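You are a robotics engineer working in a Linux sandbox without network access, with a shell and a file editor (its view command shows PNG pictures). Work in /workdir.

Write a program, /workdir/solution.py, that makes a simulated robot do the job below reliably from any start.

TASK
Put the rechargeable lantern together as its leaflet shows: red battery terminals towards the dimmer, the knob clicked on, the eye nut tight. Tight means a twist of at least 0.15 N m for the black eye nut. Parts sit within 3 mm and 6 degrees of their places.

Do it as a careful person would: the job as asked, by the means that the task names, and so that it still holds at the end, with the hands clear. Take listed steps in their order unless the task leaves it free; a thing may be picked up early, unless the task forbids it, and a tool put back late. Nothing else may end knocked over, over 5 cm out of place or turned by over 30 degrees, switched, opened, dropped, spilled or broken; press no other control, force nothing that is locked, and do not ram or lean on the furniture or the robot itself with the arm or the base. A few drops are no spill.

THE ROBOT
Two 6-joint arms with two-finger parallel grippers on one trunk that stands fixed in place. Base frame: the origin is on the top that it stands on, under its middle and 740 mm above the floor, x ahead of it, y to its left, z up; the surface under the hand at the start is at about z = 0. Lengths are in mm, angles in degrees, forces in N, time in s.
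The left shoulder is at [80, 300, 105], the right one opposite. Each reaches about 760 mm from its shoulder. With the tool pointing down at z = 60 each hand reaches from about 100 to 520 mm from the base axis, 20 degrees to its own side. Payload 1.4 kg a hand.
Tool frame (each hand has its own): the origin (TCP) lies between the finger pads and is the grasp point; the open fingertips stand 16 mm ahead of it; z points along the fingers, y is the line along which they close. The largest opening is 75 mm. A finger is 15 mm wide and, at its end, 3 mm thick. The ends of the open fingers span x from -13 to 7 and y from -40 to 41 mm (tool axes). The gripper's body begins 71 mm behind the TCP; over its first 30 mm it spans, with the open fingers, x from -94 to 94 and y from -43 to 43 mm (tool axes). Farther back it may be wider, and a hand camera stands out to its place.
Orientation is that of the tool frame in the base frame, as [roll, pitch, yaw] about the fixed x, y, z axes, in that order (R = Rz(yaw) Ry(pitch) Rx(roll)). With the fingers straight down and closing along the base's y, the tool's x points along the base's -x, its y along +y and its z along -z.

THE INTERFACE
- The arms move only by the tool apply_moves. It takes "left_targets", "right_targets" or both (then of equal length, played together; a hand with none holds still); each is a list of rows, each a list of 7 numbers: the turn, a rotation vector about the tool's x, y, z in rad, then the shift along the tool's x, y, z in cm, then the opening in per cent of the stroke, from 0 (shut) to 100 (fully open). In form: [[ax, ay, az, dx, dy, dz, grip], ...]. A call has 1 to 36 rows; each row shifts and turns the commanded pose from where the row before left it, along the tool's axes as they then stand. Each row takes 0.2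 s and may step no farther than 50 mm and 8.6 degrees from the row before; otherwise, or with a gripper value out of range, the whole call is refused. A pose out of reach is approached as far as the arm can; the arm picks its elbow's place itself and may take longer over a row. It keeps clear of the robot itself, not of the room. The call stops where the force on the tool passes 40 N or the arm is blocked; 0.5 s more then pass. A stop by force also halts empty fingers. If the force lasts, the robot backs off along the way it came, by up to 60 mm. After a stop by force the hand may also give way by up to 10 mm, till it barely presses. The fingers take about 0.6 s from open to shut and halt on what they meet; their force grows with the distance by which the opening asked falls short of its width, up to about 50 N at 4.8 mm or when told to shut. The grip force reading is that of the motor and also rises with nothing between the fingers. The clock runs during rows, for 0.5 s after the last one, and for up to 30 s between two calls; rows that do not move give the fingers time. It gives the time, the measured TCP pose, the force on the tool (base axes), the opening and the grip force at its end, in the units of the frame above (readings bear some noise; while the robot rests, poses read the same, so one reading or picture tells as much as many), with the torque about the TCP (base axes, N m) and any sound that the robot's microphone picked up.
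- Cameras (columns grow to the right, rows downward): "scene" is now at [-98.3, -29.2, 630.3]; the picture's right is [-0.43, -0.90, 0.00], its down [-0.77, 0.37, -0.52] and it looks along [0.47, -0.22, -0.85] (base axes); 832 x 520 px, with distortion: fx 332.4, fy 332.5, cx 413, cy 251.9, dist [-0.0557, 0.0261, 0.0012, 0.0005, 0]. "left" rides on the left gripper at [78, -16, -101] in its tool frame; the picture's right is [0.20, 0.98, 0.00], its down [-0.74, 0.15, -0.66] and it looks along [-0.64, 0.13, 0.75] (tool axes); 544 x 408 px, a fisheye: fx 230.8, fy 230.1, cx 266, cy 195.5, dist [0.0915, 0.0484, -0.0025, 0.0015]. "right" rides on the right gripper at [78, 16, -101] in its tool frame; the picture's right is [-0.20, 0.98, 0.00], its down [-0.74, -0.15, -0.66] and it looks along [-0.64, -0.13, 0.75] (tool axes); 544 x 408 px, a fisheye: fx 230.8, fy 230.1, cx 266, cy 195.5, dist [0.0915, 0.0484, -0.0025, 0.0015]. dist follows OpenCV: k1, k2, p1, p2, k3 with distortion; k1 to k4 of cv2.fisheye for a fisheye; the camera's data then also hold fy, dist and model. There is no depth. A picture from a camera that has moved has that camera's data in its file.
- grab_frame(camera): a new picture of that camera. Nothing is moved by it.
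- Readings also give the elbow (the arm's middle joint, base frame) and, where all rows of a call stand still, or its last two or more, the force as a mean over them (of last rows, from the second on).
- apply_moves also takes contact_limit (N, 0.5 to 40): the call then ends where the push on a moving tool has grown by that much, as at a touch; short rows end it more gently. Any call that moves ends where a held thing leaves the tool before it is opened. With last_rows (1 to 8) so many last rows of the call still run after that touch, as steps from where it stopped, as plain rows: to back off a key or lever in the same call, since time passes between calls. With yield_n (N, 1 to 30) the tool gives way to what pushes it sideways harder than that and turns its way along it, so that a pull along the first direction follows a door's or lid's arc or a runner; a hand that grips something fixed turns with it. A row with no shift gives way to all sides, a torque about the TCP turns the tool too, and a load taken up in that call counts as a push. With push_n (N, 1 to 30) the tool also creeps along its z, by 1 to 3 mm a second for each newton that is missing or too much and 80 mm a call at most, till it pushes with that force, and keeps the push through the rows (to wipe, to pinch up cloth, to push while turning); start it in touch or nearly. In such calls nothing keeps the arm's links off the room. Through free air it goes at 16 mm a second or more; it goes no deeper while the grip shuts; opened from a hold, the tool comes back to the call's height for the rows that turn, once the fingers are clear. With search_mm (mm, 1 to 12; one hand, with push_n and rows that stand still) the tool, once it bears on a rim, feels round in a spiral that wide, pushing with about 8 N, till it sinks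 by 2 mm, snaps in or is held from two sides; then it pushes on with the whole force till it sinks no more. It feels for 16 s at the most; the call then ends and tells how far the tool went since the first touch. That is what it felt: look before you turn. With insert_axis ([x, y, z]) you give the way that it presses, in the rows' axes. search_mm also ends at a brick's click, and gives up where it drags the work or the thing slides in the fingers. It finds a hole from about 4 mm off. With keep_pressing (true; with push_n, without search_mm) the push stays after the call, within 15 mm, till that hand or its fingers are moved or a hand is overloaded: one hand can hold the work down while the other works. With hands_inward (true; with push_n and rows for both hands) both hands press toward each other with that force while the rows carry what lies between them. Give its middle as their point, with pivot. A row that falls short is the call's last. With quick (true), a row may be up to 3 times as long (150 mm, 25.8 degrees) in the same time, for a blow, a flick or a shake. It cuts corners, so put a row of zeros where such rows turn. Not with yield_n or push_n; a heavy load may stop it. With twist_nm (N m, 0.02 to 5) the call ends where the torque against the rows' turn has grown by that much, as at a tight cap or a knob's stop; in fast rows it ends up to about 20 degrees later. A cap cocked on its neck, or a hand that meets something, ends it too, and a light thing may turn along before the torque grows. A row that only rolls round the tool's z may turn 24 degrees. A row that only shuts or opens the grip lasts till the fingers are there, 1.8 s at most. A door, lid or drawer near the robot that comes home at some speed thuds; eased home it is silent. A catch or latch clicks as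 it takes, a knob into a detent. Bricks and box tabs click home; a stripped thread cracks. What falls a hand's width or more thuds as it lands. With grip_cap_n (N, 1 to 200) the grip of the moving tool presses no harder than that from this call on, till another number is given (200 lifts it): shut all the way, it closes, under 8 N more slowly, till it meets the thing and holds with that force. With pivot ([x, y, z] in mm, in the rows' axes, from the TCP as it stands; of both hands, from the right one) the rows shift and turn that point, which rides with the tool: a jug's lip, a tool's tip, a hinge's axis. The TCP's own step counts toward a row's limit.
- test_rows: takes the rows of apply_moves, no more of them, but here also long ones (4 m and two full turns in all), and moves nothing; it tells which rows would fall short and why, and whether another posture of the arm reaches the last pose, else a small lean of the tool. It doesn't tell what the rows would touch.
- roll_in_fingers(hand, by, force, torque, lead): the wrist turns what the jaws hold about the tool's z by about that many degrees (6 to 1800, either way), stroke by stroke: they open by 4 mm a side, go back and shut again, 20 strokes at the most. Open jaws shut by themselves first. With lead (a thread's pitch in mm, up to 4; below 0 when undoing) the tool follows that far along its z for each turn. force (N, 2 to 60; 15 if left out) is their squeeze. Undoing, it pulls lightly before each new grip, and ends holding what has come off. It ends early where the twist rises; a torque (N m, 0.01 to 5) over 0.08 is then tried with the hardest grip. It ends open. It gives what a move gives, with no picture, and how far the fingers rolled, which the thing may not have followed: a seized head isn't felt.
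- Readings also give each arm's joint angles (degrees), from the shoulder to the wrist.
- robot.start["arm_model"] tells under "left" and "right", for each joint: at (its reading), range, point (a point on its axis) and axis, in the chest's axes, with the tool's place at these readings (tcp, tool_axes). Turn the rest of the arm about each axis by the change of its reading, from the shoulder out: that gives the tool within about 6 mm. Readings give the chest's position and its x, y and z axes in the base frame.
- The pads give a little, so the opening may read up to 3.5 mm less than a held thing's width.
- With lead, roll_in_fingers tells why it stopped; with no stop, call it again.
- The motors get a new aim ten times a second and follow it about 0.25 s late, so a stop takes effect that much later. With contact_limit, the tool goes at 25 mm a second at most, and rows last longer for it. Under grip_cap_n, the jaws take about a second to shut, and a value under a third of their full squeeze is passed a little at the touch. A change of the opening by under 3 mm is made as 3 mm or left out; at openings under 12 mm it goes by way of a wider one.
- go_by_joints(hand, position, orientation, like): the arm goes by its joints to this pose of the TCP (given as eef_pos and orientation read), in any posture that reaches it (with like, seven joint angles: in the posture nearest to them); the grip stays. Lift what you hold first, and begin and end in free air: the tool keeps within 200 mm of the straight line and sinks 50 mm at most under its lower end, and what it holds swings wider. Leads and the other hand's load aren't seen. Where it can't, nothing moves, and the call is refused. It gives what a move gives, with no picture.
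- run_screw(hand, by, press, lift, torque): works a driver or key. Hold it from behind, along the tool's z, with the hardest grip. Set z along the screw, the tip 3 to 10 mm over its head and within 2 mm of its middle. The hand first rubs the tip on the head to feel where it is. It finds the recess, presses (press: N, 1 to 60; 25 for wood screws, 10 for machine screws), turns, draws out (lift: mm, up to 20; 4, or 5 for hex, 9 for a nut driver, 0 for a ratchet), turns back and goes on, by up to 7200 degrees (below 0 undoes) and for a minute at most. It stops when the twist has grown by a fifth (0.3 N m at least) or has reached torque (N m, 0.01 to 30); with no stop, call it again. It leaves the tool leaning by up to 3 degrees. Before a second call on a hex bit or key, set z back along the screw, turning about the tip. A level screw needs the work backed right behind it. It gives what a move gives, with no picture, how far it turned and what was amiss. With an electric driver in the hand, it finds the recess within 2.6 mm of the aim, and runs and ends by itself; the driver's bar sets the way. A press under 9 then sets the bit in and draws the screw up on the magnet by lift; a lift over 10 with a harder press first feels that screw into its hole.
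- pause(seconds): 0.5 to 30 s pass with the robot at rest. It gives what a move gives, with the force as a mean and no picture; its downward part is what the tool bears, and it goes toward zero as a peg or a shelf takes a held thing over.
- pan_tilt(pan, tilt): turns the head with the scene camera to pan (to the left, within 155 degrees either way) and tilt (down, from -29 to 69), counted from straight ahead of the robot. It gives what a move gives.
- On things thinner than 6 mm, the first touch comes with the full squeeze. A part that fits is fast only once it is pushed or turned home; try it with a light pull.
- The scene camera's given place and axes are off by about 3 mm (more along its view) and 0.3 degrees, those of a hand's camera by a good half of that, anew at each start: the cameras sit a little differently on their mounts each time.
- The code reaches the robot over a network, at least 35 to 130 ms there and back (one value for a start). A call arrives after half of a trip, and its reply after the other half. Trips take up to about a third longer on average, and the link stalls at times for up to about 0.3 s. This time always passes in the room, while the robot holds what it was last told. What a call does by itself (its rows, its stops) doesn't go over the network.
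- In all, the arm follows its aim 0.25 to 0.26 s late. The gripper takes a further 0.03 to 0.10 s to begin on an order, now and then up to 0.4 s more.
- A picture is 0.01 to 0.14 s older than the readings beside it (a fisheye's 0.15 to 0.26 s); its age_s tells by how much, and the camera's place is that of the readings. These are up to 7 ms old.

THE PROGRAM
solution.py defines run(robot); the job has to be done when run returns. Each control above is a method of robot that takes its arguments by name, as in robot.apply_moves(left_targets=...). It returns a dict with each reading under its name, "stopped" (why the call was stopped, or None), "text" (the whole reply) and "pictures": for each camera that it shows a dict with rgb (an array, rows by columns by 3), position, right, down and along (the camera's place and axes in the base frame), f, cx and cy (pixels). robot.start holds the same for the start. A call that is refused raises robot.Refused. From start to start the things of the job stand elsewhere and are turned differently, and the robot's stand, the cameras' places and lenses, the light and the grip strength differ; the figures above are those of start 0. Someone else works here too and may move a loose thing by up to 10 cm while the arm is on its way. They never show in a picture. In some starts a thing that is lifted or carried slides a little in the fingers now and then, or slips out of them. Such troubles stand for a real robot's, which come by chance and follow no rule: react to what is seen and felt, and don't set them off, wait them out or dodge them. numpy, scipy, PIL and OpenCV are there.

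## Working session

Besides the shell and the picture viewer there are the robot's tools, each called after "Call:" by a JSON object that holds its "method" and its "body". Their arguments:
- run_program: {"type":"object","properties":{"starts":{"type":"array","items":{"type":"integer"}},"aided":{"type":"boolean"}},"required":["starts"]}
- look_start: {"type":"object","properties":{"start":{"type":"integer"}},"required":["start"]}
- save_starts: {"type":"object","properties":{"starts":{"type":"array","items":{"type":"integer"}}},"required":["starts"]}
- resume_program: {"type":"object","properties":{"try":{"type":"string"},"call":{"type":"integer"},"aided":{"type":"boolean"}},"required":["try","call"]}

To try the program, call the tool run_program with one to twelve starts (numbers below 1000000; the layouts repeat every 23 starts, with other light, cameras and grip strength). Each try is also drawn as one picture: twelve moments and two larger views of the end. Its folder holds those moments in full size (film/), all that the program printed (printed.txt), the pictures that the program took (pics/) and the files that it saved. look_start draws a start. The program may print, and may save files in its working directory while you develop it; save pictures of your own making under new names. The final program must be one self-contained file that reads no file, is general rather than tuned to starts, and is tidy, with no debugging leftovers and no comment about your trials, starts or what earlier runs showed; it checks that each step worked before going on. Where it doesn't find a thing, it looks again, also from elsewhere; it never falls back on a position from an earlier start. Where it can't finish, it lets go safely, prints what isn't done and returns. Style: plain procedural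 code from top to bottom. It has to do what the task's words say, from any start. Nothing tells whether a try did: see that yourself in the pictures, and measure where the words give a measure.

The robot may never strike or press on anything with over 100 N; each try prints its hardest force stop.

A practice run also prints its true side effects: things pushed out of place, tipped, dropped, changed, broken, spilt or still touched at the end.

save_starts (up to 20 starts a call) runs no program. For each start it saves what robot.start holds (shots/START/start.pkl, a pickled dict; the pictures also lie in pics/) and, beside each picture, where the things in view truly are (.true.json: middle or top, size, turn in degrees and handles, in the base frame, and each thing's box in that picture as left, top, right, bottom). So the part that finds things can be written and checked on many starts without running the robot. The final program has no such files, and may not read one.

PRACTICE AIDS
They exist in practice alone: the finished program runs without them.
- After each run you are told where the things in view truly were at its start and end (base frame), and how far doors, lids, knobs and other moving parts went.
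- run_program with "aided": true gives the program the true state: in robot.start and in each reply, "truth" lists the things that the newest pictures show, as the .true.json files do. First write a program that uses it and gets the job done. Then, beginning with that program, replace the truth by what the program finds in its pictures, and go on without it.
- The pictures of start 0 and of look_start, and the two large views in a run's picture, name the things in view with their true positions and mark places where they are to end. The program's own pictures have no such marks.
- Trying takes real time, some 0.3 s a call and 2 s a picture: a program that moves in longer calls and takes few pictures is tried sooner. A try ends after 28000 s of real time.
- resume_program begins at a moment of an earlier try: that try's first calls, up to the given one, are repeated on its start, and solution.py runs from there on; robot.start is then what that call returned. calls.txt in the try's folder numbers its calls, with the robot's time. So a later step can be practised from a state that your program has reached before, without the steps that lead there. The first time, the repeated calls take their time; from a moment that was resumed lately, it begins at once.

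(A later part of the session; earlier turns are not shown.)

```bash
cd /workdir/dev; cat src/10_geometry.py src/20_shapes.py
```

```text
"""Puts the rechargeable lantern together in the order of its leaflet.

The head camera finds the parts.  The hand cameras then fit each part's shape to its picture, which also
calibrates the arms.  Every part is picked, measured in the fingers, felt into its seat and checked there.
Lengths are in mm and angles in degrees; a pose is a 4 x 4 matrix in the base frame.
"""
import re

import cv2
import numpy as np
from numpy.linalg import inv, norm
from scipy.linalg import block_diag
from scipy.ndimage import gaussian_filter1d, minimum_filter
from scipy.spatial.transform import Rotation


class Trouble(Exception):
    """A step did not work out."""


class Stuck(Exception):
    """The job cannot be finished."""


# ---------------------------------------------------------------- poses and arms

X, Y, Z = 0, 1, 2
HANDS = ("right", "left")
SIDE = {"right": 1, "left": -1}
JOINT_LOW = np.array([-148., -88, 2, -88, 2, -118])
JOINT_HIGH = np.array([173., 118, 175, 88, 178, 118])


def shift(x=0., y=0., z=0.):
    place = np.stack(np.broadcast_arrays(x, y, z), -1)
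    pose = np.tile(np.eye(4), place.shape[:-1] + (1, 1))
    pose[..., :3, 3] = place
    return pose


def turn(axis, degrees):
    angle = np.radians(degrees)
    pose = np.tile(np.eye(4), np.shape(angle) + (1, 1))
    i, j = (axis + 1) % 3, (axis + 2) % 3
    pose[..., i, i] = pose[..., j, j] = np.cos(angle)
    pose[..., j, i], pose[..., i, j] = np.sin(angle), -np.sin(angle)
    return pose


def twist(six):
    """The pose made of a shift and a rotation vector."""
    six = np.asarray(six, float)
    pose = shift(six[..., 0], six[..., 1], six[..., 2])
    turns = Rotation.from_rotvec(six[..., 3:].reshape(-1, 3), degrees=True).as_matrix()
    pose[..., :3, :3] = turns.reshape(six.shape[:-1] + (3, 3))
    return pose


def untwist(pose):
    turns = Rotation.from_matrix(pose[..., :3, :3].reshape(-1, 3, 3)).as_rotvec(degrees=True)
    return np.concatenate([pose[..., :3, 3], turns.reshape(pose.shape[:-2] + (3,))], -1)


def moved(pose, points):
    return points @ np.swapaxes(pose[..., :3, :3], -1, -2) + pose[..., None, :3, 3]


def grid(*axes):
    return np.stack(np.meshgrid(*axes, indexing="ij"), -1).reshape(-1, len(axes))


def ramp(value, zero, one):
    return np.clip((value - zero) / (one - zero), 0, 1)


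def heading(pose):
    return np.degrees(np.arctan2(pose[1, 0], pose[0, 0]))


def shoulder(hand):
    return np.array([60., -300 * SIDE[hand], 105])


def link_poses(hand, joints):
    """The frames of upper arm, forearm, wrist and tool."""
    q, side = np.moveaxis(joints, -1, 0), SIDE[hand]
    upper = shift(*shoulder(hand)) @ turn(Z, side * q[0]) @ shift(x=20) @ turn(Y, q[1])
    fore = upper @ shift(z=264) @ turn(Y, q[2])
    wrist = fore @ shift(-60, 0, 245) @ turn(Y, q[3])
    tool = wrist @ shift(z=74) @ turn(X, side * (q[4] - 90)) @ turn(Z, side * q[5]) @ shift(44, 0, 166.3)
    return upper, fore, wrist, tool


def tool_pose(hand, joints):
    return link_poses(hand, joints)[-1]


def arm_joints(hand, tool):
    """The joint angles that give these tool poses; beyond reach the elbow comes out below its range."""
    side = SIDE[hand]
    wrist = (tool @ shift(-44, 0, -166.3))[..., :3, 3] - shoulder(hand)
    swing = np.degrees(np.arctan2(wrist[..., 1], wrist[..., 0]))
    local = turn(Z, -swing) @ tool
    pitch = (np.arctan2(local[..., 0, 2], local[..., 2, 2]) + .6) % (2 * np.pi) - .6
    out = norm(wrist[..., :2], axis=-1) - 20 - 74 * np.sin(pitch)
    up = wrist[..., 2] - 74 * np.cos(pitch)
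    fore = np.hypot(60, 245)
    cosine = (out ** 2 + up ** 2 - 264 ** 2 - fore ** 2) / (2 * 264 * fore)
    bend = np.where(cosine < .985, np.arccos(cosine.clip(-1, 1)), -1)
    lean = np.degrees(np.arctan2(out, up) - np.arctan2(fore * np.sin(bend), 264 + fore * np.cos(bend)))
    elbow = np.degrees(bend + np.arctan2(60, 245))
    sway = np.degrees(np.arcsin(-local[..., 1, 2].clip(-1, 1)))
    roll = np.degrees(np.arctan2(local[..., 1, 0], local[..., 1, 1]))
    return np.stack([side * swing, lean, elbow, np.degrees(pitch) - lean - elbow, 90 + side * sway, side * roll], -1)


def joint_room(joints):
    """How far a posture is from the joints' limits, and from having the wrist over the shoulder."""
    lean, elbow, pitch = np.moveaxis(np.radians(np.cumsum(joints[..., 1:4], -1)), -1, 0)
    out = 20 + 264 * np.sin(lean) + 245 * np.sin(elbow) - 60 * np.cos(elbow) + 74 * np.sin(pitch)
    return np.minimum(np.minimum(joints - JOINT_LOW, JOINT_HIGH - joints).min(-1), (out - 70) / 4)


def pointing_down(yaw, tilt):
    """The tool with its camera towards yaw; a tilt above 0 raises the camera's side."""
    return turn(Z, np.add(yaw, 180)) @ turn(Y, np.add(tilt, 180))
# ---------------------------------------------------------------- shapes of the parts and of the hand

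# Each paint is a colour class and a brightness.  "blank" gives no edges; "finger" is the robot's own.
PAINTS = {
    "table": ("table", 100), "red": ("red", 90), "dark red": ("red", 50),
    "blue": ("blue", 90), "dark blue": ("blue", 55), "yellow": ("yellow", 140), "ochre": ("yellow", 100),
    "white": ("white", 205), "grey": ("white", 130),
    "steel": ("steel", 120), "black": ("black", 25), "green": ("green", 70),
    "glass": ("glass", 120), "rim": ("glass", 150), "hole": ("hole", 20),
    "blank": ("blank", 0), "finger": ("finger", 50)}
PAINT = {name: index for index, name in enumerate(PAINTS)}
COLOUR = np.array([colour for colour, _ in PAINTS.values()])
BRIGHTNESS = np.array([brightness for _, brightness in PAINTS.values()])
# What is shiny, pale or green has no sure colour against its background.
VAGUE = np.isin(list(PAINTS), ("steel", "glass", "rim", "white", "grey", "green", "hole", "dark blue"))

# Cross sections of a finger: z, then its span in x and in y from the pad.
FINGER = np.array([(-72, -94, 8, 3, 26), (-46, -46, 8, 2, 25), (-12, -18, 7.5, 0, 9), (16, -3, 7.5, 0, 3)])
# Its outline as the hand's camera sees it: x, y from the pad, z.
FINGER_OUTLINE = np.array([(7.1, 19.3, -41.8), (7.2, 7.1, -12.9), (7, 2.4, 14.3), (6.1, 0, 14.8), (-4.3, -.2, 14.2),
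                           (-18.4, -.1, -1.8), (-41.3, 1.4, -27.7)])


def loft(rings, paints):
    """The quadrangles that join each ring of points to the next, and their paints."""
    rings = np.array(rings, float)
    ahead = np.roll(rings, -1, 1)
    faces = np.stack([rings[:-1], ahead[:-1], ahead[1:], rings[1:]], 2)
    return faces.reshape(-1, 4, 3), np.repeat([PAINT[paint] for paint in paints], rings.shape[1])


def lathe(start, *steps, at=(0, 0), sides=40):
    """A turned shape, from (radius, z) along steps of (paint, radius, z)."""
    angle = np.arange(sides) * 2 * np.pi / sides
    circle = np.c_[np.cos(angle), np.sin(angle)]
    rings = [np.c_[circle * r + at, np.full(sides, z)] for r, z in [start] + [step[1:] for step in steps]]
    return loft(rings, [step[0] for step in steps])


def oblong(x0, x1, y0, y1, z):
    return [(x0, y0, z), (x1, y0, z), (x1, y1, z), (x0, y1, z)]


def block(x, y, half_x, half_y, start, *steps):
    """Like lathe for oblongs; the radius counts from their outline, and None closes the face."""
    rings = [oblong(x, x, y, y, z) if r is None else oblong(x - half_x - r, x + half_x + r, y - half_y - r, y + half_y + r, z)
             for r, z in [start] + [step[1:] for step in steps]]
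    return loft(rings, [step[0] for step in steps])


def join(*pieces):
    return np.concatenate([piece[0] for piece in pieces]), np.concatenate([piece[1] for piece in pieces])


def posed(pose, piece):
    return moved(pose, piece[0].reshape(-1, 3)).reshape(-1, 4, 3), piece[1]


def with_seams(piece):
    """Adds the rows (face, side, face beyond that side) that edges are drawn from."""
    corners, open_sides, seams = np.round(piece[0] * 50).astype(int).tolist(), {}, []
    for face, side in np.ndindex(len(corners), 4):
        a, b = tuple(corners[face][side]), tuple(corners[face][(side + 1) % 4])
        if a != b and (b, a) in open_sides:
            other, other_side = open_sides[b, a]
            seams += [(face, side, other), (other, other_side, face)]
        open_sides[a, b] = face, side
    return piece[0], piece[1], np.array(seams)


def spot(x, y, z, radius, paint):
    return lathe((0, z - .1), (paint, radius, z + .1), (paint, 0, z + .1), at=(x, y), sides=16)


def patch(x, y, z, half_x, half_y, paint):
    return block(x, y, half_x, half_y, (None, z - .1), (paint, 0, z + .1), (paint, None, z + .1))


def pocket(x, y, half_x, half_y):
    return block(x, y, half_x, half_y, (2.2, 4), ("dark red", 2.2, 14), ("red", 0, 14), ("dark red", 0, 4))


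def hand_shape(gap):
    pieces = [block(-43, 0, 51, 43, (None, -92), ("finger", 0, -92), ("finger", 0, -62), ("finger", None, -62))]
    for side in (1, -1):
        rings = [oblong(x0 - 1.5, x1 + 1.5, *sorted(side * (gap / 2 + np.array([y0 - .6, y1 + 1]))), z)
                 for z, x0, x1, y0, y1 in FINGER]
        pieces.append(loft(rings + [[np.mean(rings[-1], 0)] * 4], ["finger"] * 4))
    return join(*pieces)


def hand_balls(hand, gap):
    """Rows of (x, y, z, radius, radius that the robot keeps clear of itself) that fill the gripper and its camera."""
    balls = [(x, y, -76, 15, 23) for x in (-80, -56, -31, -6) for y in (-30, -10, 10, 30)]
    balls += [(-44, 0, z, 31, 31) for z in (-108, -140, -170)]
    balls += [(x, SIDE[hand] * (x + 44) * .135, -116, 11, 0) for x in (-4, 11, 26, 41, 56)]
    balls.append((84, SIDE[hand] * 17, -108, 21, 8))
    for z, count in ((14.5, 3), (6, 3), (-5, 3), (-18, 3), (-34, 3), (-52, 3), (-66, 4)):
        x0, x1, y0, y1 = (np.interp(z, FINGER[:, 0], column) for column in FINGER.T[1:])
        radius = (y1 - y0) / 2
        balls += [(x, side * (gap / 2 + y0 + radius), z, radius, radius)
                  for x in np.linspace(x0 + radius, x1 - radius, count) for side in (1, -1)]
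    return np.array(balls, float)


ROD_TOP = 158.5
SHAPES = {
    "base": lathe((0, 0), ("dark red", 58, 0), ("dark red", 58, 23), ("dark red", 54.3, 23), ("dark red", 54.3, 27.5),
                  ("dark red", 52, 27.5), ("dark red", 52, 4), ("dark red", 6, 4), ("dark red", 6, 10), ("dark red", 2.9, 10),
                  ("steel", 2.9, ROD_TOP - 2), ("steel", 2, ROD_TOP), ("steel", 0, ROD_TOP)),
    "battery": join(block(0, 0, 11, 25, (None, 0), ("dark blue", 0, 0), ("dark blue", 0, 34), ("blue", None, 34)),
                    patch(0, -17, 34.2, 8, 6, "red"), patch(0, 17, 34.2, 8, 6, "black")),
    "dimmer": join(block(0, 0, 15, 8, (None, 0), ("black", 0, 0), ("black", 0, 23.4), ("green", 0, 25), ("green", None, 25)),
                   lathe((6.9, 25), ("steel", 6.9, 34), ("steel", 3, 34), ("steel", 3, 54), ("steel", 0, 54), sides=20)),
    "deck": lathe((0, 0), ("dark red", 58, 0), ("dark red", 58, 23.3), ("red", 13.5, 23.3), ("dark red", 13.5, 35),
                  ("red", 3.8, 35), ("hole", 0, 35)),
    "knob": lathe((0, 0), ("ochre", 8.4, 0), ("ochre", 8.4, 15), ("yellow", 0, 15), sides=24),
    "reflector": lathe((14.4, 0), ("blank", 22, 0), ("blank", 22, 7.5), ("steel", 14.4, 13), ("blank", 14.4, 0)),
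    "column": lathe((0, 0), ("grey", 11.3, 0), ("grey", 11.5, 6), ("grey", 11.5, 58), ("grey", 11.3, 64),
                    ("white", 3.6, 64), ("blank", 0, 64), sides=28),
    "globe": lathe((22.6, 0), ("glass", 25, 0), ("glass", 25, 84), ("rim", 22.6, 84), ("glass", 22.6, 0)),
    "hood": lathe((0, 0), ("dark red", 22, 0), ("dark red", 22, 5), ("dark red", 40, 5), ("dark red", 40, 7.5),
                  ("red", 14, 17), ("dark red", 14, 27), ("red", 3.6, 27), ("hole", 0, 27)),
    "nut": join(lathe((0, 0), ("black", 14, 0), ("black", 14, 15), ("black", 0, 15), sides=28),
                lathe((0, 15), ("blank", 9, 19), ("blank", 10, 26), ("blank", 0, 32), sides=8)),
    "leaflet": loft([[(0, 0, 0)] * 4, oblong(-210, 210, -96, 45, 0), oblong(-210, 210, 38, 45, 265), [(0, 42, 265)] * 4],
                    ["blank"] * 3)}
# What shows the turn of the base and the deck: more shape, and marks as (class, x, y, z) on them and what they carry.
DETAILS = {
    "base": join(pocket(0, -38, 16.25, 9.1), *[piece for x in (26, -26) for piece in (
        pocket(x, 3, 12.35, 26.3), patch(x, -11.4, 4.2, 4.45, .8, "white"), patch(x, -11.4, 4.25, .8, 4.45, "white"))]),
    "deck": spot(0, -38, 23.5, 4, "hole")}
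MARKS = {"base": [("pale", 26, -11.4, 4), ("pale", -26, -11.4, 4)],
         "battery": [("blue", 0, 0, 34), ("black", 0, 17, 34)],
         "dimmer": [("green", 11, 0, 25), ("green", -11, 0, 25), ("pale", 0, 0, 52)],
         "deck": [("hole", 0, -38, 24), ("pale", 0, -51, 24)],
         "knob": [("yellow", 0, 0, 15)]}

# The room a kind takes up, as upright solids: (half x, half y, rounding, wall thickness, height).
FULL = 1e4
BULK = {
    "base": [(0, 0, 58, 6, 29), (0, 0, 52, FULL, 14), (0, 0, 3, FULL, ROD_TOP)],
    "battery": [(11, 25, 0, FULL, 35)],
    "dimmer": [(15, 8, 0, FULL, 25), (0, 0, 7, FULL, 34), (0, 0, 3, FULL, 54)],
    "deck": [(0, 0, 58, FULL, 24), (0, 0, 27.6, 2, 27), (0, 0, 13.5, FULL, 35)],
    "knob": [(0, 0, 8.5, FULL, 15)],
    "reflector": [(0, 0, 22, FULL, 13)],
    "column": [(0, 0, 12, FULL, 64)],
    "globe": [(0, 0, 25, FULL, 84)],
    "hood": [(0, 0, 40, FULL, 9), (0, 0, 26, FULL, 14), (0, 0, 14, FULL, 27)],
    "nut": [(0, 0, 14, FULL, 15), (0, 0, 10, FULL, 31)]}
# The parts in the leaflet's order: kind, main colour and seat on the base.  The dimmer sits towards -y,
# and so does a battery's red terminal.
PARTS = {
    "base": ("base", "red", (0, 0, 0)),
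    "first battery": ("battery", "blue", (26, 3, 4.5)),
    "second battery": ("battery", "blue", (-26, 3, 4.5)),
    "dimmer": ("dimmer", "dark", (0, -38, 4)),
    "deck": ("deck", "red", (0, 0, 24)),
    "knob": ("knob", "yellow", (0, -38, 48)),
    "reflector": ("reflector", "steel", (0, 0, 47)),
    "column": ("column", "white", (0, 0, 59)),
    "globe": ("globe", "glass", (0, 0, 47)),
    "hood": ("hood", "red", (0, 0, 125.5)),
    "nut": ("nut", "black", (0, 0, 152.5))}
KIND = {name: part[0] for name, part in PARTS.items()}
MAIN_COLOUR = {name: part[1] for name, part in PARTS.items()}
SEAT = {name: shift(*part[2]) for name, part in PARTS.items()}
RADIUS = {name: np.hypot(*BULK[kind][0][:2]) + BULK[kind][0][2] for name, kind in KIND.items()}
HEIGHT = {name: max(solid[4] for solid in BULK[kind]) for name, kind in KIND.items()}
PLAIN = {kind: with_seams(shape) for kind, shape in SHAPES.items()}
DETAILED = {kind: with_seams(join(SHAPES[kind], detail)) for kind, detail in DETAILS.items()}
```

```bash
cd /workdir/dev; cat src/30_pictures.py src/40_estimate.py
```

```text
# ---------------------------------------------------------------- pictures

table_shades = {}


def pixels(view, points):
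    """Where points in the camera's frame fall in its picture."""
    x, y, z = np.moveaxis(points, -1, 0)
    k = view["dist"]
    if view["model"] == "fisheye":
        off = np.hypot(x, y) + 1e-9
        angle = np.arctan2(off, z)
        scale = angle * np.polyval([*k[3::-1], 1], np.minimum(angle, 1.5) ** 2) / off
        u, v = x * scale, y * scale
    else:
        x, y = x / np.maximum(z, 1), y / np.maximum(z, 1)
        r2 = np.minimum(x * x + y * y, 3)
        scale = 1 + r2 * (k[0] + r2 * (k[1] + r2 * k[4])) + 2 * (k[2] * y + k[3] * x).clip(-.01, .01)
        u, v = x * scale + k[3] * r2, y * scale + k[2] * r2
    return np.stack([u * view["f"] + view["cx"], v * view["fy"] + view["cy"]], -1)


def rays(view, uv):
    """The unit rays through these pixels, in the camera's frame."""
    focal, centre = np.array([view["f"], view["fy"]]), np.array([view["cx"], view["cy"]])
    flat = (uv - centre) / focal
    if view["model"] == "fisheye":
        off = norm(flat, axis=-1, keepdims=True) + 1e-9
        angles = np.linspace(0, 1.5, 300)
        angle = np.interp(off, angles * np.polyval([*view["dist"][3::-1], 1], angles ** 2), angles)
        return np.concatenate([np.sin(angle) * flat / off, np.cos(angle)], -1)
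    ray = np.concatenate([flat, np.ones_like(flat[..., :1])], -1)
    for _ in range(5):
        ray[..., :2] += (uv - pixels(view, ray * 100)) / focal
    return ray / norm(ray, axis=-1, keepdims=True)


def sample(image, uv):
    """The image at these pixels, and 0 beyond its border."""
    flat = np.float32(uv).reshape(-1, 2).clip(-9, 9999)
    padded = np.resize(flat, (len(flat) // 1000 + 1, 1000, 2))
    values = cv2.remap(image, padded, None, cv2.INTER_LINEAR)
    return values.reshape((-1,) + image.shape[2:])[:len(flat)].reshape(uv.shape[:-1] + image.shape[2:])


def colour_classes(camera, rgb):
    """How much each pixel is of each colour, whatever the light; the green table is the grey card."""
    image = rgb.astype(np.float32)
    bare = image[(image[..., 1] > image[..., 0] * 1.1 + 3) & (image[..., 1] > image[..., 2] * 1.1 + 3)]
    shades = table_shades.setdefault(camera, [])
    shades.append(np.r_[np.median(bare, 0) * len(bare), len(bare)] if len(bare) else np.r_[100, 127, 97, 1])
    total = np.sum(shades, 0)
    image *= np.float32([100, 127, 97] / total[:3] * total[3])
    r, g, b = cv2.GaussianBlur(image, (0, 0), .6).transpose(2, 0, 1)
    warm, sunny, light = (r - g) / (r + g + 12), (g - b) / (g + b + 12), (r + g + b) / 3
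    red = ramp(warm, .08, .3) * ramp(sunny, .5, .3)
    yellow = ramp(sunny, .22, .42) * ramp(warm, -.06, .02) * ramp(warm, .45, .3) * ramp(light, 35, 55)
    blue = ramp(sunny, 0, -.18) * ramp(warm, 0, -.1) * ramp(light, 12, 25)
    table = ramp((sunny - warm) / 2, .045, .095) * (1 - yellow)
    plain = (1 - red) * (1 - blue) * (1 - yellow)
    black = ramp(light, 75, 45) * plain * np.maximum(1 - table, ramp(light, 45, 30))
    green = ramp(-warm, .13, .24) * ramp(sunny, .08, .16) * ramp(light, 20, 35)
    return {
        "image": image, "red": red, "yellow": yellow, "blue": blue, "table": table, "steel": plain * (1 - table),
        "black": black, "green": green, "dark": np.maximum(black, green),
        "white": ramp(light, 85, 150) * (1 - red) * (1 - table) * (1 - blue),
        "glass": ramp(sunny, .115, .07) * ramp(light, 60, 90) * (1 - red) * (1 - blue),
        "hole": ramp(r / (cv2.blur(r, (15, 15)) + 5), .7, .35),
        "pale": ramp(g - cv2.blur(g, (15, 15)), 5, 50)}


def normals(faces):
    return np.cross(faces[:, 2] - faces[:, 0], faces[:, 3] - faces[:, 1])


def cast(faces, directions):
    """The nearest face that each ray from the origin meets (or -1), and its distance."""
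    normal = normals(faces)
    offset = (normal * faces[:, 0]).sum(1)
    facing = np.flatnonzero(offset < 0)
    walls = np.float32(np.cross(faces[facing], np.roll(faces[facing], -1, 1)))
    within = np.ones((len(directions), len(facing)), bool)
    for side in range(4):
        within &= np.float32(directions) @ walls[:, side].T <= 0
    ray, hit = np.nonzero(within)
    hit = facing[hit]
    distance = offset[hit] / np.minimum((normal[hit] * directions[ray]).sum(1), -1e-9)
    order = np.argsort(-distance)
    face, depth = np.full(len(directions), -1), np.full(len(directions), np.inf)
    face[ray[order]], depth[ray[order]] = hit[order], distance[order]
    return face, depth


def stencil(view, shape, pose):
    """Points of a shape that the camera sees, by colour class, and points just round its outline."""
    faces, paint = posed(inv(view["pose"]) @ pose, shape)
    uv = pixels(view, faces.reshape(-1, 3))
    low, high = uv.min(0), uv.max(0)
    pad = 2 + .14 * (high - low)
    directions = rays(view, grid(*np.linspace(low - pad, high + pad, 36).T))
    face, depth = cast(faces, directions)
    beside, near = (minimum_filter(depth.reshape(36, 36), size).ravel() for size in (3, 7))
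    colour = np.where(face >= 0, COLOUR[paint[face]], np.where(np.isinf(beside) & np.isfinite(near), "around", "blank"))
    points = moved(view["pose"], directions * np.where(face >= 0, depth, np.minimum(near, 1e4))[:, None])
    return {name: points[colour == name] for name in sorted(set(colour) - {"blank", "hole"})}


def likeness(view, groups, main_colour, shifts):
    """How well a stencil agrees with the picture at each of these shifts, from 0 to 1."""
    inside, total, around, shown = 0, 1e-9, 0, 1
    for colour, points in groups.items():
        weight = len(points) ** .5
        points = points[np.linspace(0, len(points) - 1, min(len(points), int(6 + 2 * weight))).astype(int)]
        uv = pixels(view, moved(inv(view["pose"]), points + shifts[:, None]))
        clear = sample(view["clear"], uv)
        seen = clear.sum(1) + 1e-9
        if colour == "around":
            fits = (1 - sample(view[main_colour], uv)) * (.6 + .4 * sample(view["table"], uv))
            around = (fits * clear).sum(1) / seen
        else:
            inside += weight * (sample(view[colour], uv) * clear).sum(1) / len(points)
            total += weight * seen / len(points)
        if colour in ("around", main_colour):
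            shown = shown * ramp(seen / len(points), .15, .6)
    return inside / total * around * shown + np.zeros(len(shifts))


def match(view, shape, main_colour, pose, reach, step, turns=(0,), taken=()):
    """The best likeness of a shape on the table within reach of a pose, and the pose that gives it."""
    best = (-1, pose)
    for _ in range(3):
        line = np.arange(-int(reach / step), int(reach / step) + 1) * step
        shifts = grid(line, line, [0])
        shifts = shifts[norm(shifts, axis=1) <= reach + 1e-6]
        free = np.ones(len(shifts))
        for place, room in taken:
            free *= norm((pose[:3, 3] + shifts - place)[:, :2], axis=1) > room
        best = (-1, pose)
        for degrees in turns:
            turned = shift(*pose[:3, 3]) @ turn(Z, degrees) @ shift(*-pose[:3, 3]) @ pose
            scores = likeness(view, stencil(view, shape, turned), main_colour, shifts) * free
            if scores.max() > best[0]:
                best = scores.max(), shift(*shifts[scores.argmax()]) @ turned
        if best[0] < .15:
            break
        pose, reach, step = best[1], 1.5 * step, step / 2
        if len(turns) > 1:
            turns = np.array([-.5, 0, .5]) * (turns[1] - turns[0])
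    return best


def outline(view, shape, local, others):
    """Points along the edges of a shape that should show, with the paints on their two sides."""
    faces, paint = posed(local, shape)
    facing = (normals(faces) * faces[:, 0]).sum(1) < 0
    face, side, beyond = shape[2].T
    keep = facing[face] & (paint[face] != PAINT["blank"]) & (~facing[beyond] | (paint[face] < paint[beyond]))
    face, side = face[keep], side[keep]
    a, b = faces[face, side], faces[face, (side + 1) % 4]
    lengths = norm(pixels(view, a) - pixels(view, b), axis=1).clip(1e-6, 300)
    ends = np.r_[0, np.cumsum(lengths)]
    along = np.arange(.5, ends[-1], max(1.5, ends[-1] / 900))
    edge = np.searchsorted(ends, along) - 1
    share = (along - ends[edge]) / lengths[edge]
    share = share / (share + (1 - share) * (norm(b, axis=1) / norm(a, axis=1))[edge])
    points = a[edge] + (b - a)[edge] * share[:, None]
    uv, far = pixels(view, points), norm(points, axis=1)
    tangent = pixels(view, points + (b - a)[edge] * 1e-3) - uv
    outward = tangent[:, ::-1] * [-1, 1] / (norm(tangent, axis=1, keepdims=True) + 1e-12)
    all_faces, all_paint = join((faces, paint), *others)
    hit, depth = cast(all_faces, rays(view, np.concatenate([uv + off * outward for off in (-.15, .15, -1.2, 1.2)])))
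    hit, depth = hit.reshape(4, -1), depth.reshape(4, -1)
    sides = np.append(all_paint, PAINT["table"])[hit]
    keep = (abs(depth[0] - far) < 12) & (depth[:2].max(0) > far - 2) & (sides[0] == paint[face[edge]]) & (sides[0] != sides[1])
    broad = np.where(COLOUR[sides[0]] == COLOUR[sides[1]], sides[2:] == sides[:2], COLOUR[sides[2:]] == COLOUR[sides[:2]])
    keep &= broad.all(0) & (sides[1] != PAINT["finger"])
    keep &= (uv > 5).all(1) & (uv < np.array(view["rgb"].shape[1::-1]) - 6).all(1) & (points[:, Z] > .3 * far)
    rim = (hit[1] < 0) | (hit[1] >= len(faces))
    return moved(inv(local), points[keep]), outward[keep], sides[:2, keep], rim[keep]


def find_edges(view, uv, outward, sides, reach):
    """How far out from each point its edge lies in the picture, in pixels, and how sure that is."""
    def falling(profile, width):
        return -gaussian_filter1d(profile, width, axis=1, order=1, mode="nearest")

    offsets = np.arange(-reach - 4, reach + 4.1, .5)
    lines = uv[:, None] + offsets[:, None] * outward[:, None]
    lines = np.stack([lines + across * (outward[:, ::-1] * [-1, 1])[:, None] for across in (-1, 0, 1)])
    rgb, row = sample(view["image"], lines).mean(0), np.arange(len(uv))
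    inner, outer = COLOUR[sides]
    profile = np.zeros(rgb.shape[:2])
    for colour in sorted((set(inner) | set(outer)) - {"table", "blank"}):
        profile += sample(view[colour], lines).mean(0) * (1. * (inner == colour) - (outer == colour))[:, None]
    shaded = inner == outer
    profile[shaded] = (rgb.mean(2) * np.sign(BRIGHTNESS[sides[0]] - BRIGHTNESS[sides[1]])[:, None] / 90)[shaded]
    fall = falling(profile, 1.6)
    vague = VAGUE[sides[0]] & ~shaded
    fall[vague] = (fall.clip(0) + .45 * norm(falling(rgb, 1.6), axis=2) / (rgb.mean(2) + 30))[vague]
    fall *= (fall >= np.roll(fall, 1, 1)) & (fall > np.roll(fall, -1, 1)) & (abs(offsets) <= reach + .5)
    at = np.argmax(fall * np.exp(-.5 * (offsets / reach) ** 2), 1).clip(7, len(offsets) - 8)
    sure = ramp(fall[row, at], .012, .07) * np.where(shaded, .3, 1)
    fall = falling((rgb * (rgb[row, at - 4] - rgb[row, at + 4])[:, None]).sum(2), 1.2)
    at += np.argmax(fall[row[:, None], at[:, None] + np.arange(-3, 4)], 1) - 3
    before, peak, after = (fall[row, at + step] for step in (-1, 0, 1))
    return offsets[at] + np.clip(.25 * (before - after) / np.minimum(before - 2 * peak + after, -1e-6), -.5, .5), sure
# ---------------------------------------------------------------- where the parts and the hands truly are

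# One Kalman filter holds each part's pose error and each arm's errors: six steady joint offsets,
# six that change with the posture, and the camera's place on the hand.
SLOTS = {hand: np.arange(18) + 18 * index for index, hand in enumerate(HANDS)}
SLOTS.update({name: np.arange(6) + 36 + 6 * index for index, name in enumerate(PARTS)})
UNKNOWNS = 36 + 6 * len(PARTS)
POSTURE_SPREAD = .2
ARM_SPREAD = np.r_[[2.] * 6, [POSTURE_SPREAD] * 6, [1.8] * 3, [.25] * 3]

covariance = np.zeros((UNKNOWNS, UNKNOWNS))
arms = {}    # per hand: read joints, finger gap, errors, camera mount, command
things = {}  # per part: what it is on (a hand, the base, or None for the table), its pose on that, if its turn is known


def located(name, change=np.zeros(UNKNOWNS)):
    """The pose of a part, or of a hand as its camera has it, with the unknowns changed by so much."""
    own = change[..., SLOTS[name]]
    if name in HANDS:
        errors = arms[name]["errors"] + own
        return tool_pose(name, arms[name]["joints"] + errors[..., :6] + errors[..., 6:12]) @ twist(errors[..., 12:])
    pose, parent = things[name]["pose"] @ twist(own), things[name]["on"]
    return located(parent, change) @ pose if parent else pose


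def offsets(hand):
    return arms[hand]["errors"][:6] + arms[hand]["errors"][6:12]


def true_joints(hand):
    return arms[hand]["joints"] + offsets(hand)


def true_tool(hand):
    return tool_pose(hand, true_joints(hand))


def note_joints(hand, tool):
    """Takes a new reading; the offsets that depend on the posture fade as the arm travels."""
    joints, slots = arm_joints(hand, tool), SLOTS[hand][6:12]
    kept = np.exp(-max(0, abs(joints - arms[hand]["joints"]).max() - .1) / 60)
    arms[hand]["joints"] = joints
    arms[hand]["errors"][6:12] *= kept
    covariance[slots] *= kept
    covariance[:, slots] *= kept
    covariance[slots, slots] += POSTURE_SPREAD ** 2 * (1 - kept ** 2)


def doubt(name, spread):
    covariance[SLOTS[name], SLOTS[name]] += np.square(spread)


def assume(name, parent, pose, spread):
    """Starts a part's estimate anew."""
    things[name] = {"turn known": False, **things.get(name, {}), "on": parent, "pose": pose}
    covariance[SLOTS[name]] = covariance[:, SLOTS[name]] = 0
    doubt(name, spread)


def assume_on_table(name, pose, spread, turn_spread):
    up = abs(pose[Z, :3])
    assume(name, None, pose, np.r_[spread * (1 - up) + .1, turn_spread * up + .1])


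def respin(name, degrees):
    """Turns a part's estimate about its own axis, and takes that turn as roughly known."""
    slots, spin = SLOTS[name], np.kron(np.eye(2), turn(Z, -degrees)[:3, :3])
    spin[5] = 0
    covariance[slots] = spin @ covariance[slots]
    covariance[:, slots] = covariance[:, slots] @ spin.T
    doubt(name, [0, 0, 0, 0, 0, 6])
    things[name].update({"pose": things[name]["pose"] @ turn(Z, degrees), "turn known": True})


def parts_on(parent):
    return [name for name, thing in things.items() if thing["on"] == parent]


def carried_with(name):
    """The parts that count as one body with the base, once the deck hides its inside."""
    return [part for part in parts_on(name) if KIND[part] != "battery"] if "deck" in parts_on(name) else []


def shape_of(name):
    """The shape to fit, with its seams."""
    def own(part):
        detailed = KIND[part] in DETAILED and things[part]["turn known"] and not carried_with(part)
        return (DETAILED if detailed else PLAIN)[KIND[part]]

    shapes = [own(name)] + [(*posed(things[part]["pose"], own(part)), own(part)[2]) for part in carried_with(name)]
    firsts = np.cumsum([0] + [len(shape[0]) for shape in shapes])
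    return *join(*shapes), np.concatenate([shape[2] + [first, 0, first] for shape, first in zip(shapes, firsts)])


def whole_shape(name):
    return join(PLAIN[KIND[name]], *[posed(things[part]["pose"], PLAIN[KIND[part]]) for part in parts_on(name)])


def middle(name):
    return moved(located(name), np.array([[0, 0, min(HEIGHT[name], 60) / 2]]))[0]


def camera_pose(picture):
    return np.r_[np.c_[picture["right"], picture["down"], picture["along"], picture["position"]], [[0, 0, 0, 1]]]


def hand_view(hand, picture):
    """A hand camera's picture with its colour classes, and where neither fingers nor load hide the scene."""
    mount = arms[hand]["mount"]
    note_joints(hand, camera_pose(picture) @ inv(mount))
    view = {**picture, **colour_classes(hand, picture["rgb"]), "camera": hand, "pose": located(hand) @ mount}
    view["hand"] = posed(inv(view["pose"]) @ true_tool(hand), hand_shape(arms[hand]["gap"]))
    load = [posed(inv(view["pose"]) @ located(name), whole_shape(name)) for name in parts_on(hand)]
    height, width = view["rgb"].shape[:2]
    lattice = grid(np.arange(height // 4) * 4 + 1.5, np.arange(width // 4) * 4 + 1.5)[:, ::-1]
    clear = cast(join(view["hand"], *load)[0], rays(view, lattice))[0] < 0
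    view["clear"] = cv2.resize(np.float32(clear).reshape(height // 4, -1), (width, height))
    return view


def neighbours(view, name):
    """The shapes, in the camera's frame, that may hide a part or show behind it."""
    def cone(part):
        centre = moved(inv(view["pose"]) @ located(part), np.array([[0, 0, HEIGHT[part] / 2]]))[0]
        return centre / norm(centre), np.arcsin(min(1, np.hypot(RADIUS[part], HEIGHT[part] / 2) / norm(centre)))

    axis, width = cone(name)
    others = [part for part in things if part not in [name, *carried_with(name)]]
    near = [part for part in others if np.arccos(min(1, cone(part)[0] @ axis)) < width + cone(part)[1]]
    return [view["hand"]] + [posed(inv(view["pose"]) @ located(part), PLAIN[KIND[part]]) for part in near]


def expected(view, name, change):
    """A part's pose in the camera's frame, how that follows the unknowns, and its covariance."""
    changes = change + np.r_[np.zeros((1, UNKNOWNS)), 1e-3 * np.eye(UNKNOWNS)]
    local = inv(located(view["camera"], changes) @ arms[view["camera"]]["mount"]) @ located(name, changes)
    slope = untwist(inv(local[0]) @ local[1:]).T / 1e-3
    ray = inv(local[0])[:3, 3]
    size = max(RADIUS[name], HEIGHT[name] / 2)
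    shape_error = block_diag(np.eye(3) * (.1 + norm(ray) / 1500) ** 2 + np.outer(ray, ray) * (.15 / size) ** 2,
                             np.eye(3) * (.1 + 12 / size) ** 2)
    return local[0], slope, slope @ covariance @ slope.T + shape_error


def robust_step(rows, off, sure, reach, prior, ahead, step):
    """The change that best closes the gaps to the edges found, heeding those less that disagree; and what it then knows."""
    for width in np.geomspace(reach, max(.5, reach / 3), 6):
        weight = sure / (1 + ((off - rows @ step) / width) ** 2) ** 2 / max(.6, width / 2) ** 2
        knowledge = rows.T @ (rows * weight[:, None]) + prior
        step = np.linalg.solve(knowledge, rows.T @ (off * weight) - prior @ ahead)
    return step, knowledge


def align_camera(hand, picture):
    """Measures how a camera sits on its hand by the outline of the open fingers."""
    def seen(errors, along):
        edge = np.array([np.interp(along, range(len(FINGER_OUTLINE)), column) for column in FINGER_OUTLINE.T]).T
        points = np.concatenate([(edge + [0, arms[hand]["gap"] / 2, 0]) * [1, side, 1] for side in (1, -1)])
        return pixels(view, moved(inv(twist(errors) @ arms[hand]["mount"]), points))

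    view, errors = {**picture, **colour_classes(hand, picture["rgb"])}, np.zeros(6)
    along = grid(range(len(FINGER_OUTLINE) - 1), np.arange(.1, 1, .1)).sum(1)
    sides = np.tile([[PAINT["steel"]], [PAINT["table"]]], 2 * len(along))
    for reach in (9, 6, 4, 2.5, 1.5):
        uv = seen(errors, along)
        tangent = (seen(errors, along + 1e-3) - uv) * np.repeat([1, -1], len(along))[:, None]
        outward = tangent[:, ::-1] * [-1, 1] / norm(tangent, axis=1, keepdims=True)
        off, sure = find_edges(view, uv, outward, sides, reach)
        rows = ((seen(errors + 1e-3 * np.eye(6), along) - uv) * outward).sum(2).T / 1e-3
        step, knowledge = robust_step(rows, off, sure, reach, np.diag(ARM_SPREAD[12:] ** -2), errors, np.zeros(6))
        errors = errors + step
    if np.mean((abs(off - rows @ step) < .7) & (sure > .25)) > .65:
        slots = SLOTS[hand][12:]
        arms[hand]["errors"][12:] = errors
        covariance[np.ix_(slots, slots)] = inv(knowledge) + np.diag([.4, .4, .4, .05, .05, .05]) ** 2


def fit(view, name, guess, reach):
    """Draws a part's edges onto the picture's, from a guess in the camera's frame; None if too few show."""
    shape, others = shape_of(name), neighbours(view, name)
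    local, change, bias = guess, np.zeros(UNKNOWNS), 0
    nudges = twist(1e-3 * np.eye(6))
    for reach in np.geomspace(reach, 1.5, 3 + int(reach / 2.5)):
        pose, slope, spread = expected(view, name, change)
        ahead = slope @ change + untwist(inv(pose) @ local)
        points, outward, sides, rim = outline(view, shape, local, others)
        if len(points) < 12:
            return None
        uv = pixels(view, moved(local, points))
        off, sure = find_edges(view, uv, outward, sides, reach)
        rows = np.c_[((pixels(view, moved(local @ nudges, points)) - uv) * outward).sum(2).T / 1e-3, rim]
        prior = block_diag(inv(spread), 1 / .25 ** 2)
        step, knowledge = robust_step(rows, off, sure, reach, prior, np.r_[ahead, 0], np.r_[np.zeros(6), bias])
        local, bias, ahead = local @ twist(step[:6]), step[6], ahead + step[:6]
        gain = covariance @ slope.T @ inv(spread)
        change = gain @ ahead
    plain = COLOUR[sides[0]] != COLOUR[sides[1]]
    agrees = (abs(off - rows @ step) < 1.2) & (sure > .25)
    return {"local": local, "change": change, "learnt": gain @ (spread - inv(knowledge)[:6, :6]) @ gain.T,
            "surprise": ahead @ inv(spread) @ ahead, "quality": (agrees & plain).sum() / (plain.sum() + 6)}


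def merit(result):
    return result["quality"] - result["surprise"] / 150 if result else 0


def accept(view, result):
    covariance[:] -= (result["learnt"] + result["learnt"].T) / 2
    for hand in HANDS:
        arms[hand]["errors"] += result["change"][SLOTS[hand]]
    for name, thing in things.items():
        thing["pose"] = thing["pose"] @ twist(result["change"][SLOTS[name]])
    view["pose"] = located(view["camera"]) @ arms[view["camera"]]["mount"]


def marked_turn(view, name, local):
    """By how much the base or the deck must turn for its marks to lie where they show, or None."""
    turns, score = np.arange(-180, 180, 1.5), 0
    if inv(local)[Z, 3] < .55 * norm(local[:3, 3]):
        return None
    for part in carried_with(name) or [name] + parts_on(name):
        pose = local @ turn(Z, turns) @ inv(located(name)) @ located(part)
        for colour, *place in MARKS.get(KIND[part], ()):
            uv = pixels(view, moved(pose, place + grid([-2, 0, 2], [-2, 0, 2], [0])))
            score = score + (sample(view[colour], uv) * sample(view["clear"], uv)).mean(1) ** .5
    best = score.argmax()
    rival = score[abs((turns - turns[best] + 180) % 360 - 180) > 30].max()
    return turns[best] if score[best] > max(.9, rival + .2) else None


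def taken_places(name):
    return [(located(part)[:3, 3], .8 * RADIUS[part]) for part in parts_on(None) if part != name and "seen" in things[part]]


def sight(view, name, far=False):
    """Finds a part on the table in a hand's picture, near its expected place or far round it."""
    local, _, spread = expected(view, name, np.zeros(UNKNOWNS))
    reach = 130 if far else 4 + 3 * np.sqrt(np.trace(spread[:3, :3]))
    boxy, turns = KIND[name] in ("battery", "dimmer"), (0,)
    if boxy or far and parts_on(name):
        turns = np.arange(0, 360, 20) if far or not things[name]["turn known"] else (-8, 0, 8)
    step = max(1.5, min(RADIUS[name] / 5, reach / 3), reach / 28)
    score, pose = match(view, whole_shape(name), MAIN_COLOUR[name], located(name), reach, step, turns, taken_places(name))
    if score < .3:
        return False
    guess, before = inv(view["pose"]) @ pose, (dict(things[name]), covariance.copy())
    pixel_reach = np.clip(3 + np.radians(np.sqrt(np.trace(spread[3:, 3:]))) * HEIGHT[name] * view["f"] / norm(local[:3, 3]), 4, 16)
    if boxy and not things[name]["turn known"]:
        respin(name, heading(inv(located(name)) @ pose))
    result = None if far else fit(view, name, guess, pixel_reach)
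    # What surprises has been moved; where that does not explain it either, the arm is not where it was thought to be.
    if far or result and result["surprise"] > 30:
        things[name]["turn known"] &= boxy or bool(norm((pose - located(name))[:3, 3]) < 8)
        assume_on_table(name, pose, 15, 10)
        result = fit(view, name, guess, pixel_reach)
    if result and result["surprise"] > 30 and result["quality"] > .8:
        doubt(view["camera"], ARM_SPREAD * (np.arange(18) < 6))
        result = fit(view, name, guess, pixel_reach)
    if result and name in DETAILS and not (parts_on(name) and things[name]["turn known"]):
        degrees = marked_turn(view, name, result["local"])
        if degrees is not None and (abs(degrees) > 10 or not things[name]["turn known"]):
            respin(name, degrees)
            result = fit(view, name, result["local"] @ turn(Z, degrees), 3)
    if not result or result["quality"] < .5 or result["surprise"] > 40:
        things[name], covariance[:] = before
        return False
    accept(view, result)
    things[name]["seen"] = True
    room["clutter"] = [piece for piece in room["clutter"] if distance(middle(name), [piece]) > 0]
    return True


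def refine(view, name, reach=4):
    """Fits a part that is held or already in place, from where it is expected."""
    result = fit(view, name, inv(view["pose"]) @ located(name), reach)
    if not result or result["quality"] < .45 or result["surprise"] > 30:
        return False
    accept(view, result)
    return True


def sits(view, name):
    """Whether a part on the base shows within the allowed play of its place."""
    before = covariance.copy()
    doubt(name, [1.5, 1.5, 2, 2.5, 2.5, 2.5])
    result = fit(view, name, inv(view["pose"]) @ located(name), 6)
    covariance[:] = before
    if merit(result) < .42:
        return False
    error = result["change"][SLOTS[name]]
    return norm(error[:3]) < 3 and norm(error[3:5]) < 6


def in_view(view, name):
    centre = moved(inv(view["pose"]), middle(name)[None])
    return norm(centre) < 360 and centre[0, Z] > .55 * norm(centre) and sample(view["clear"], pixels(view, centre))[0] > .5
```

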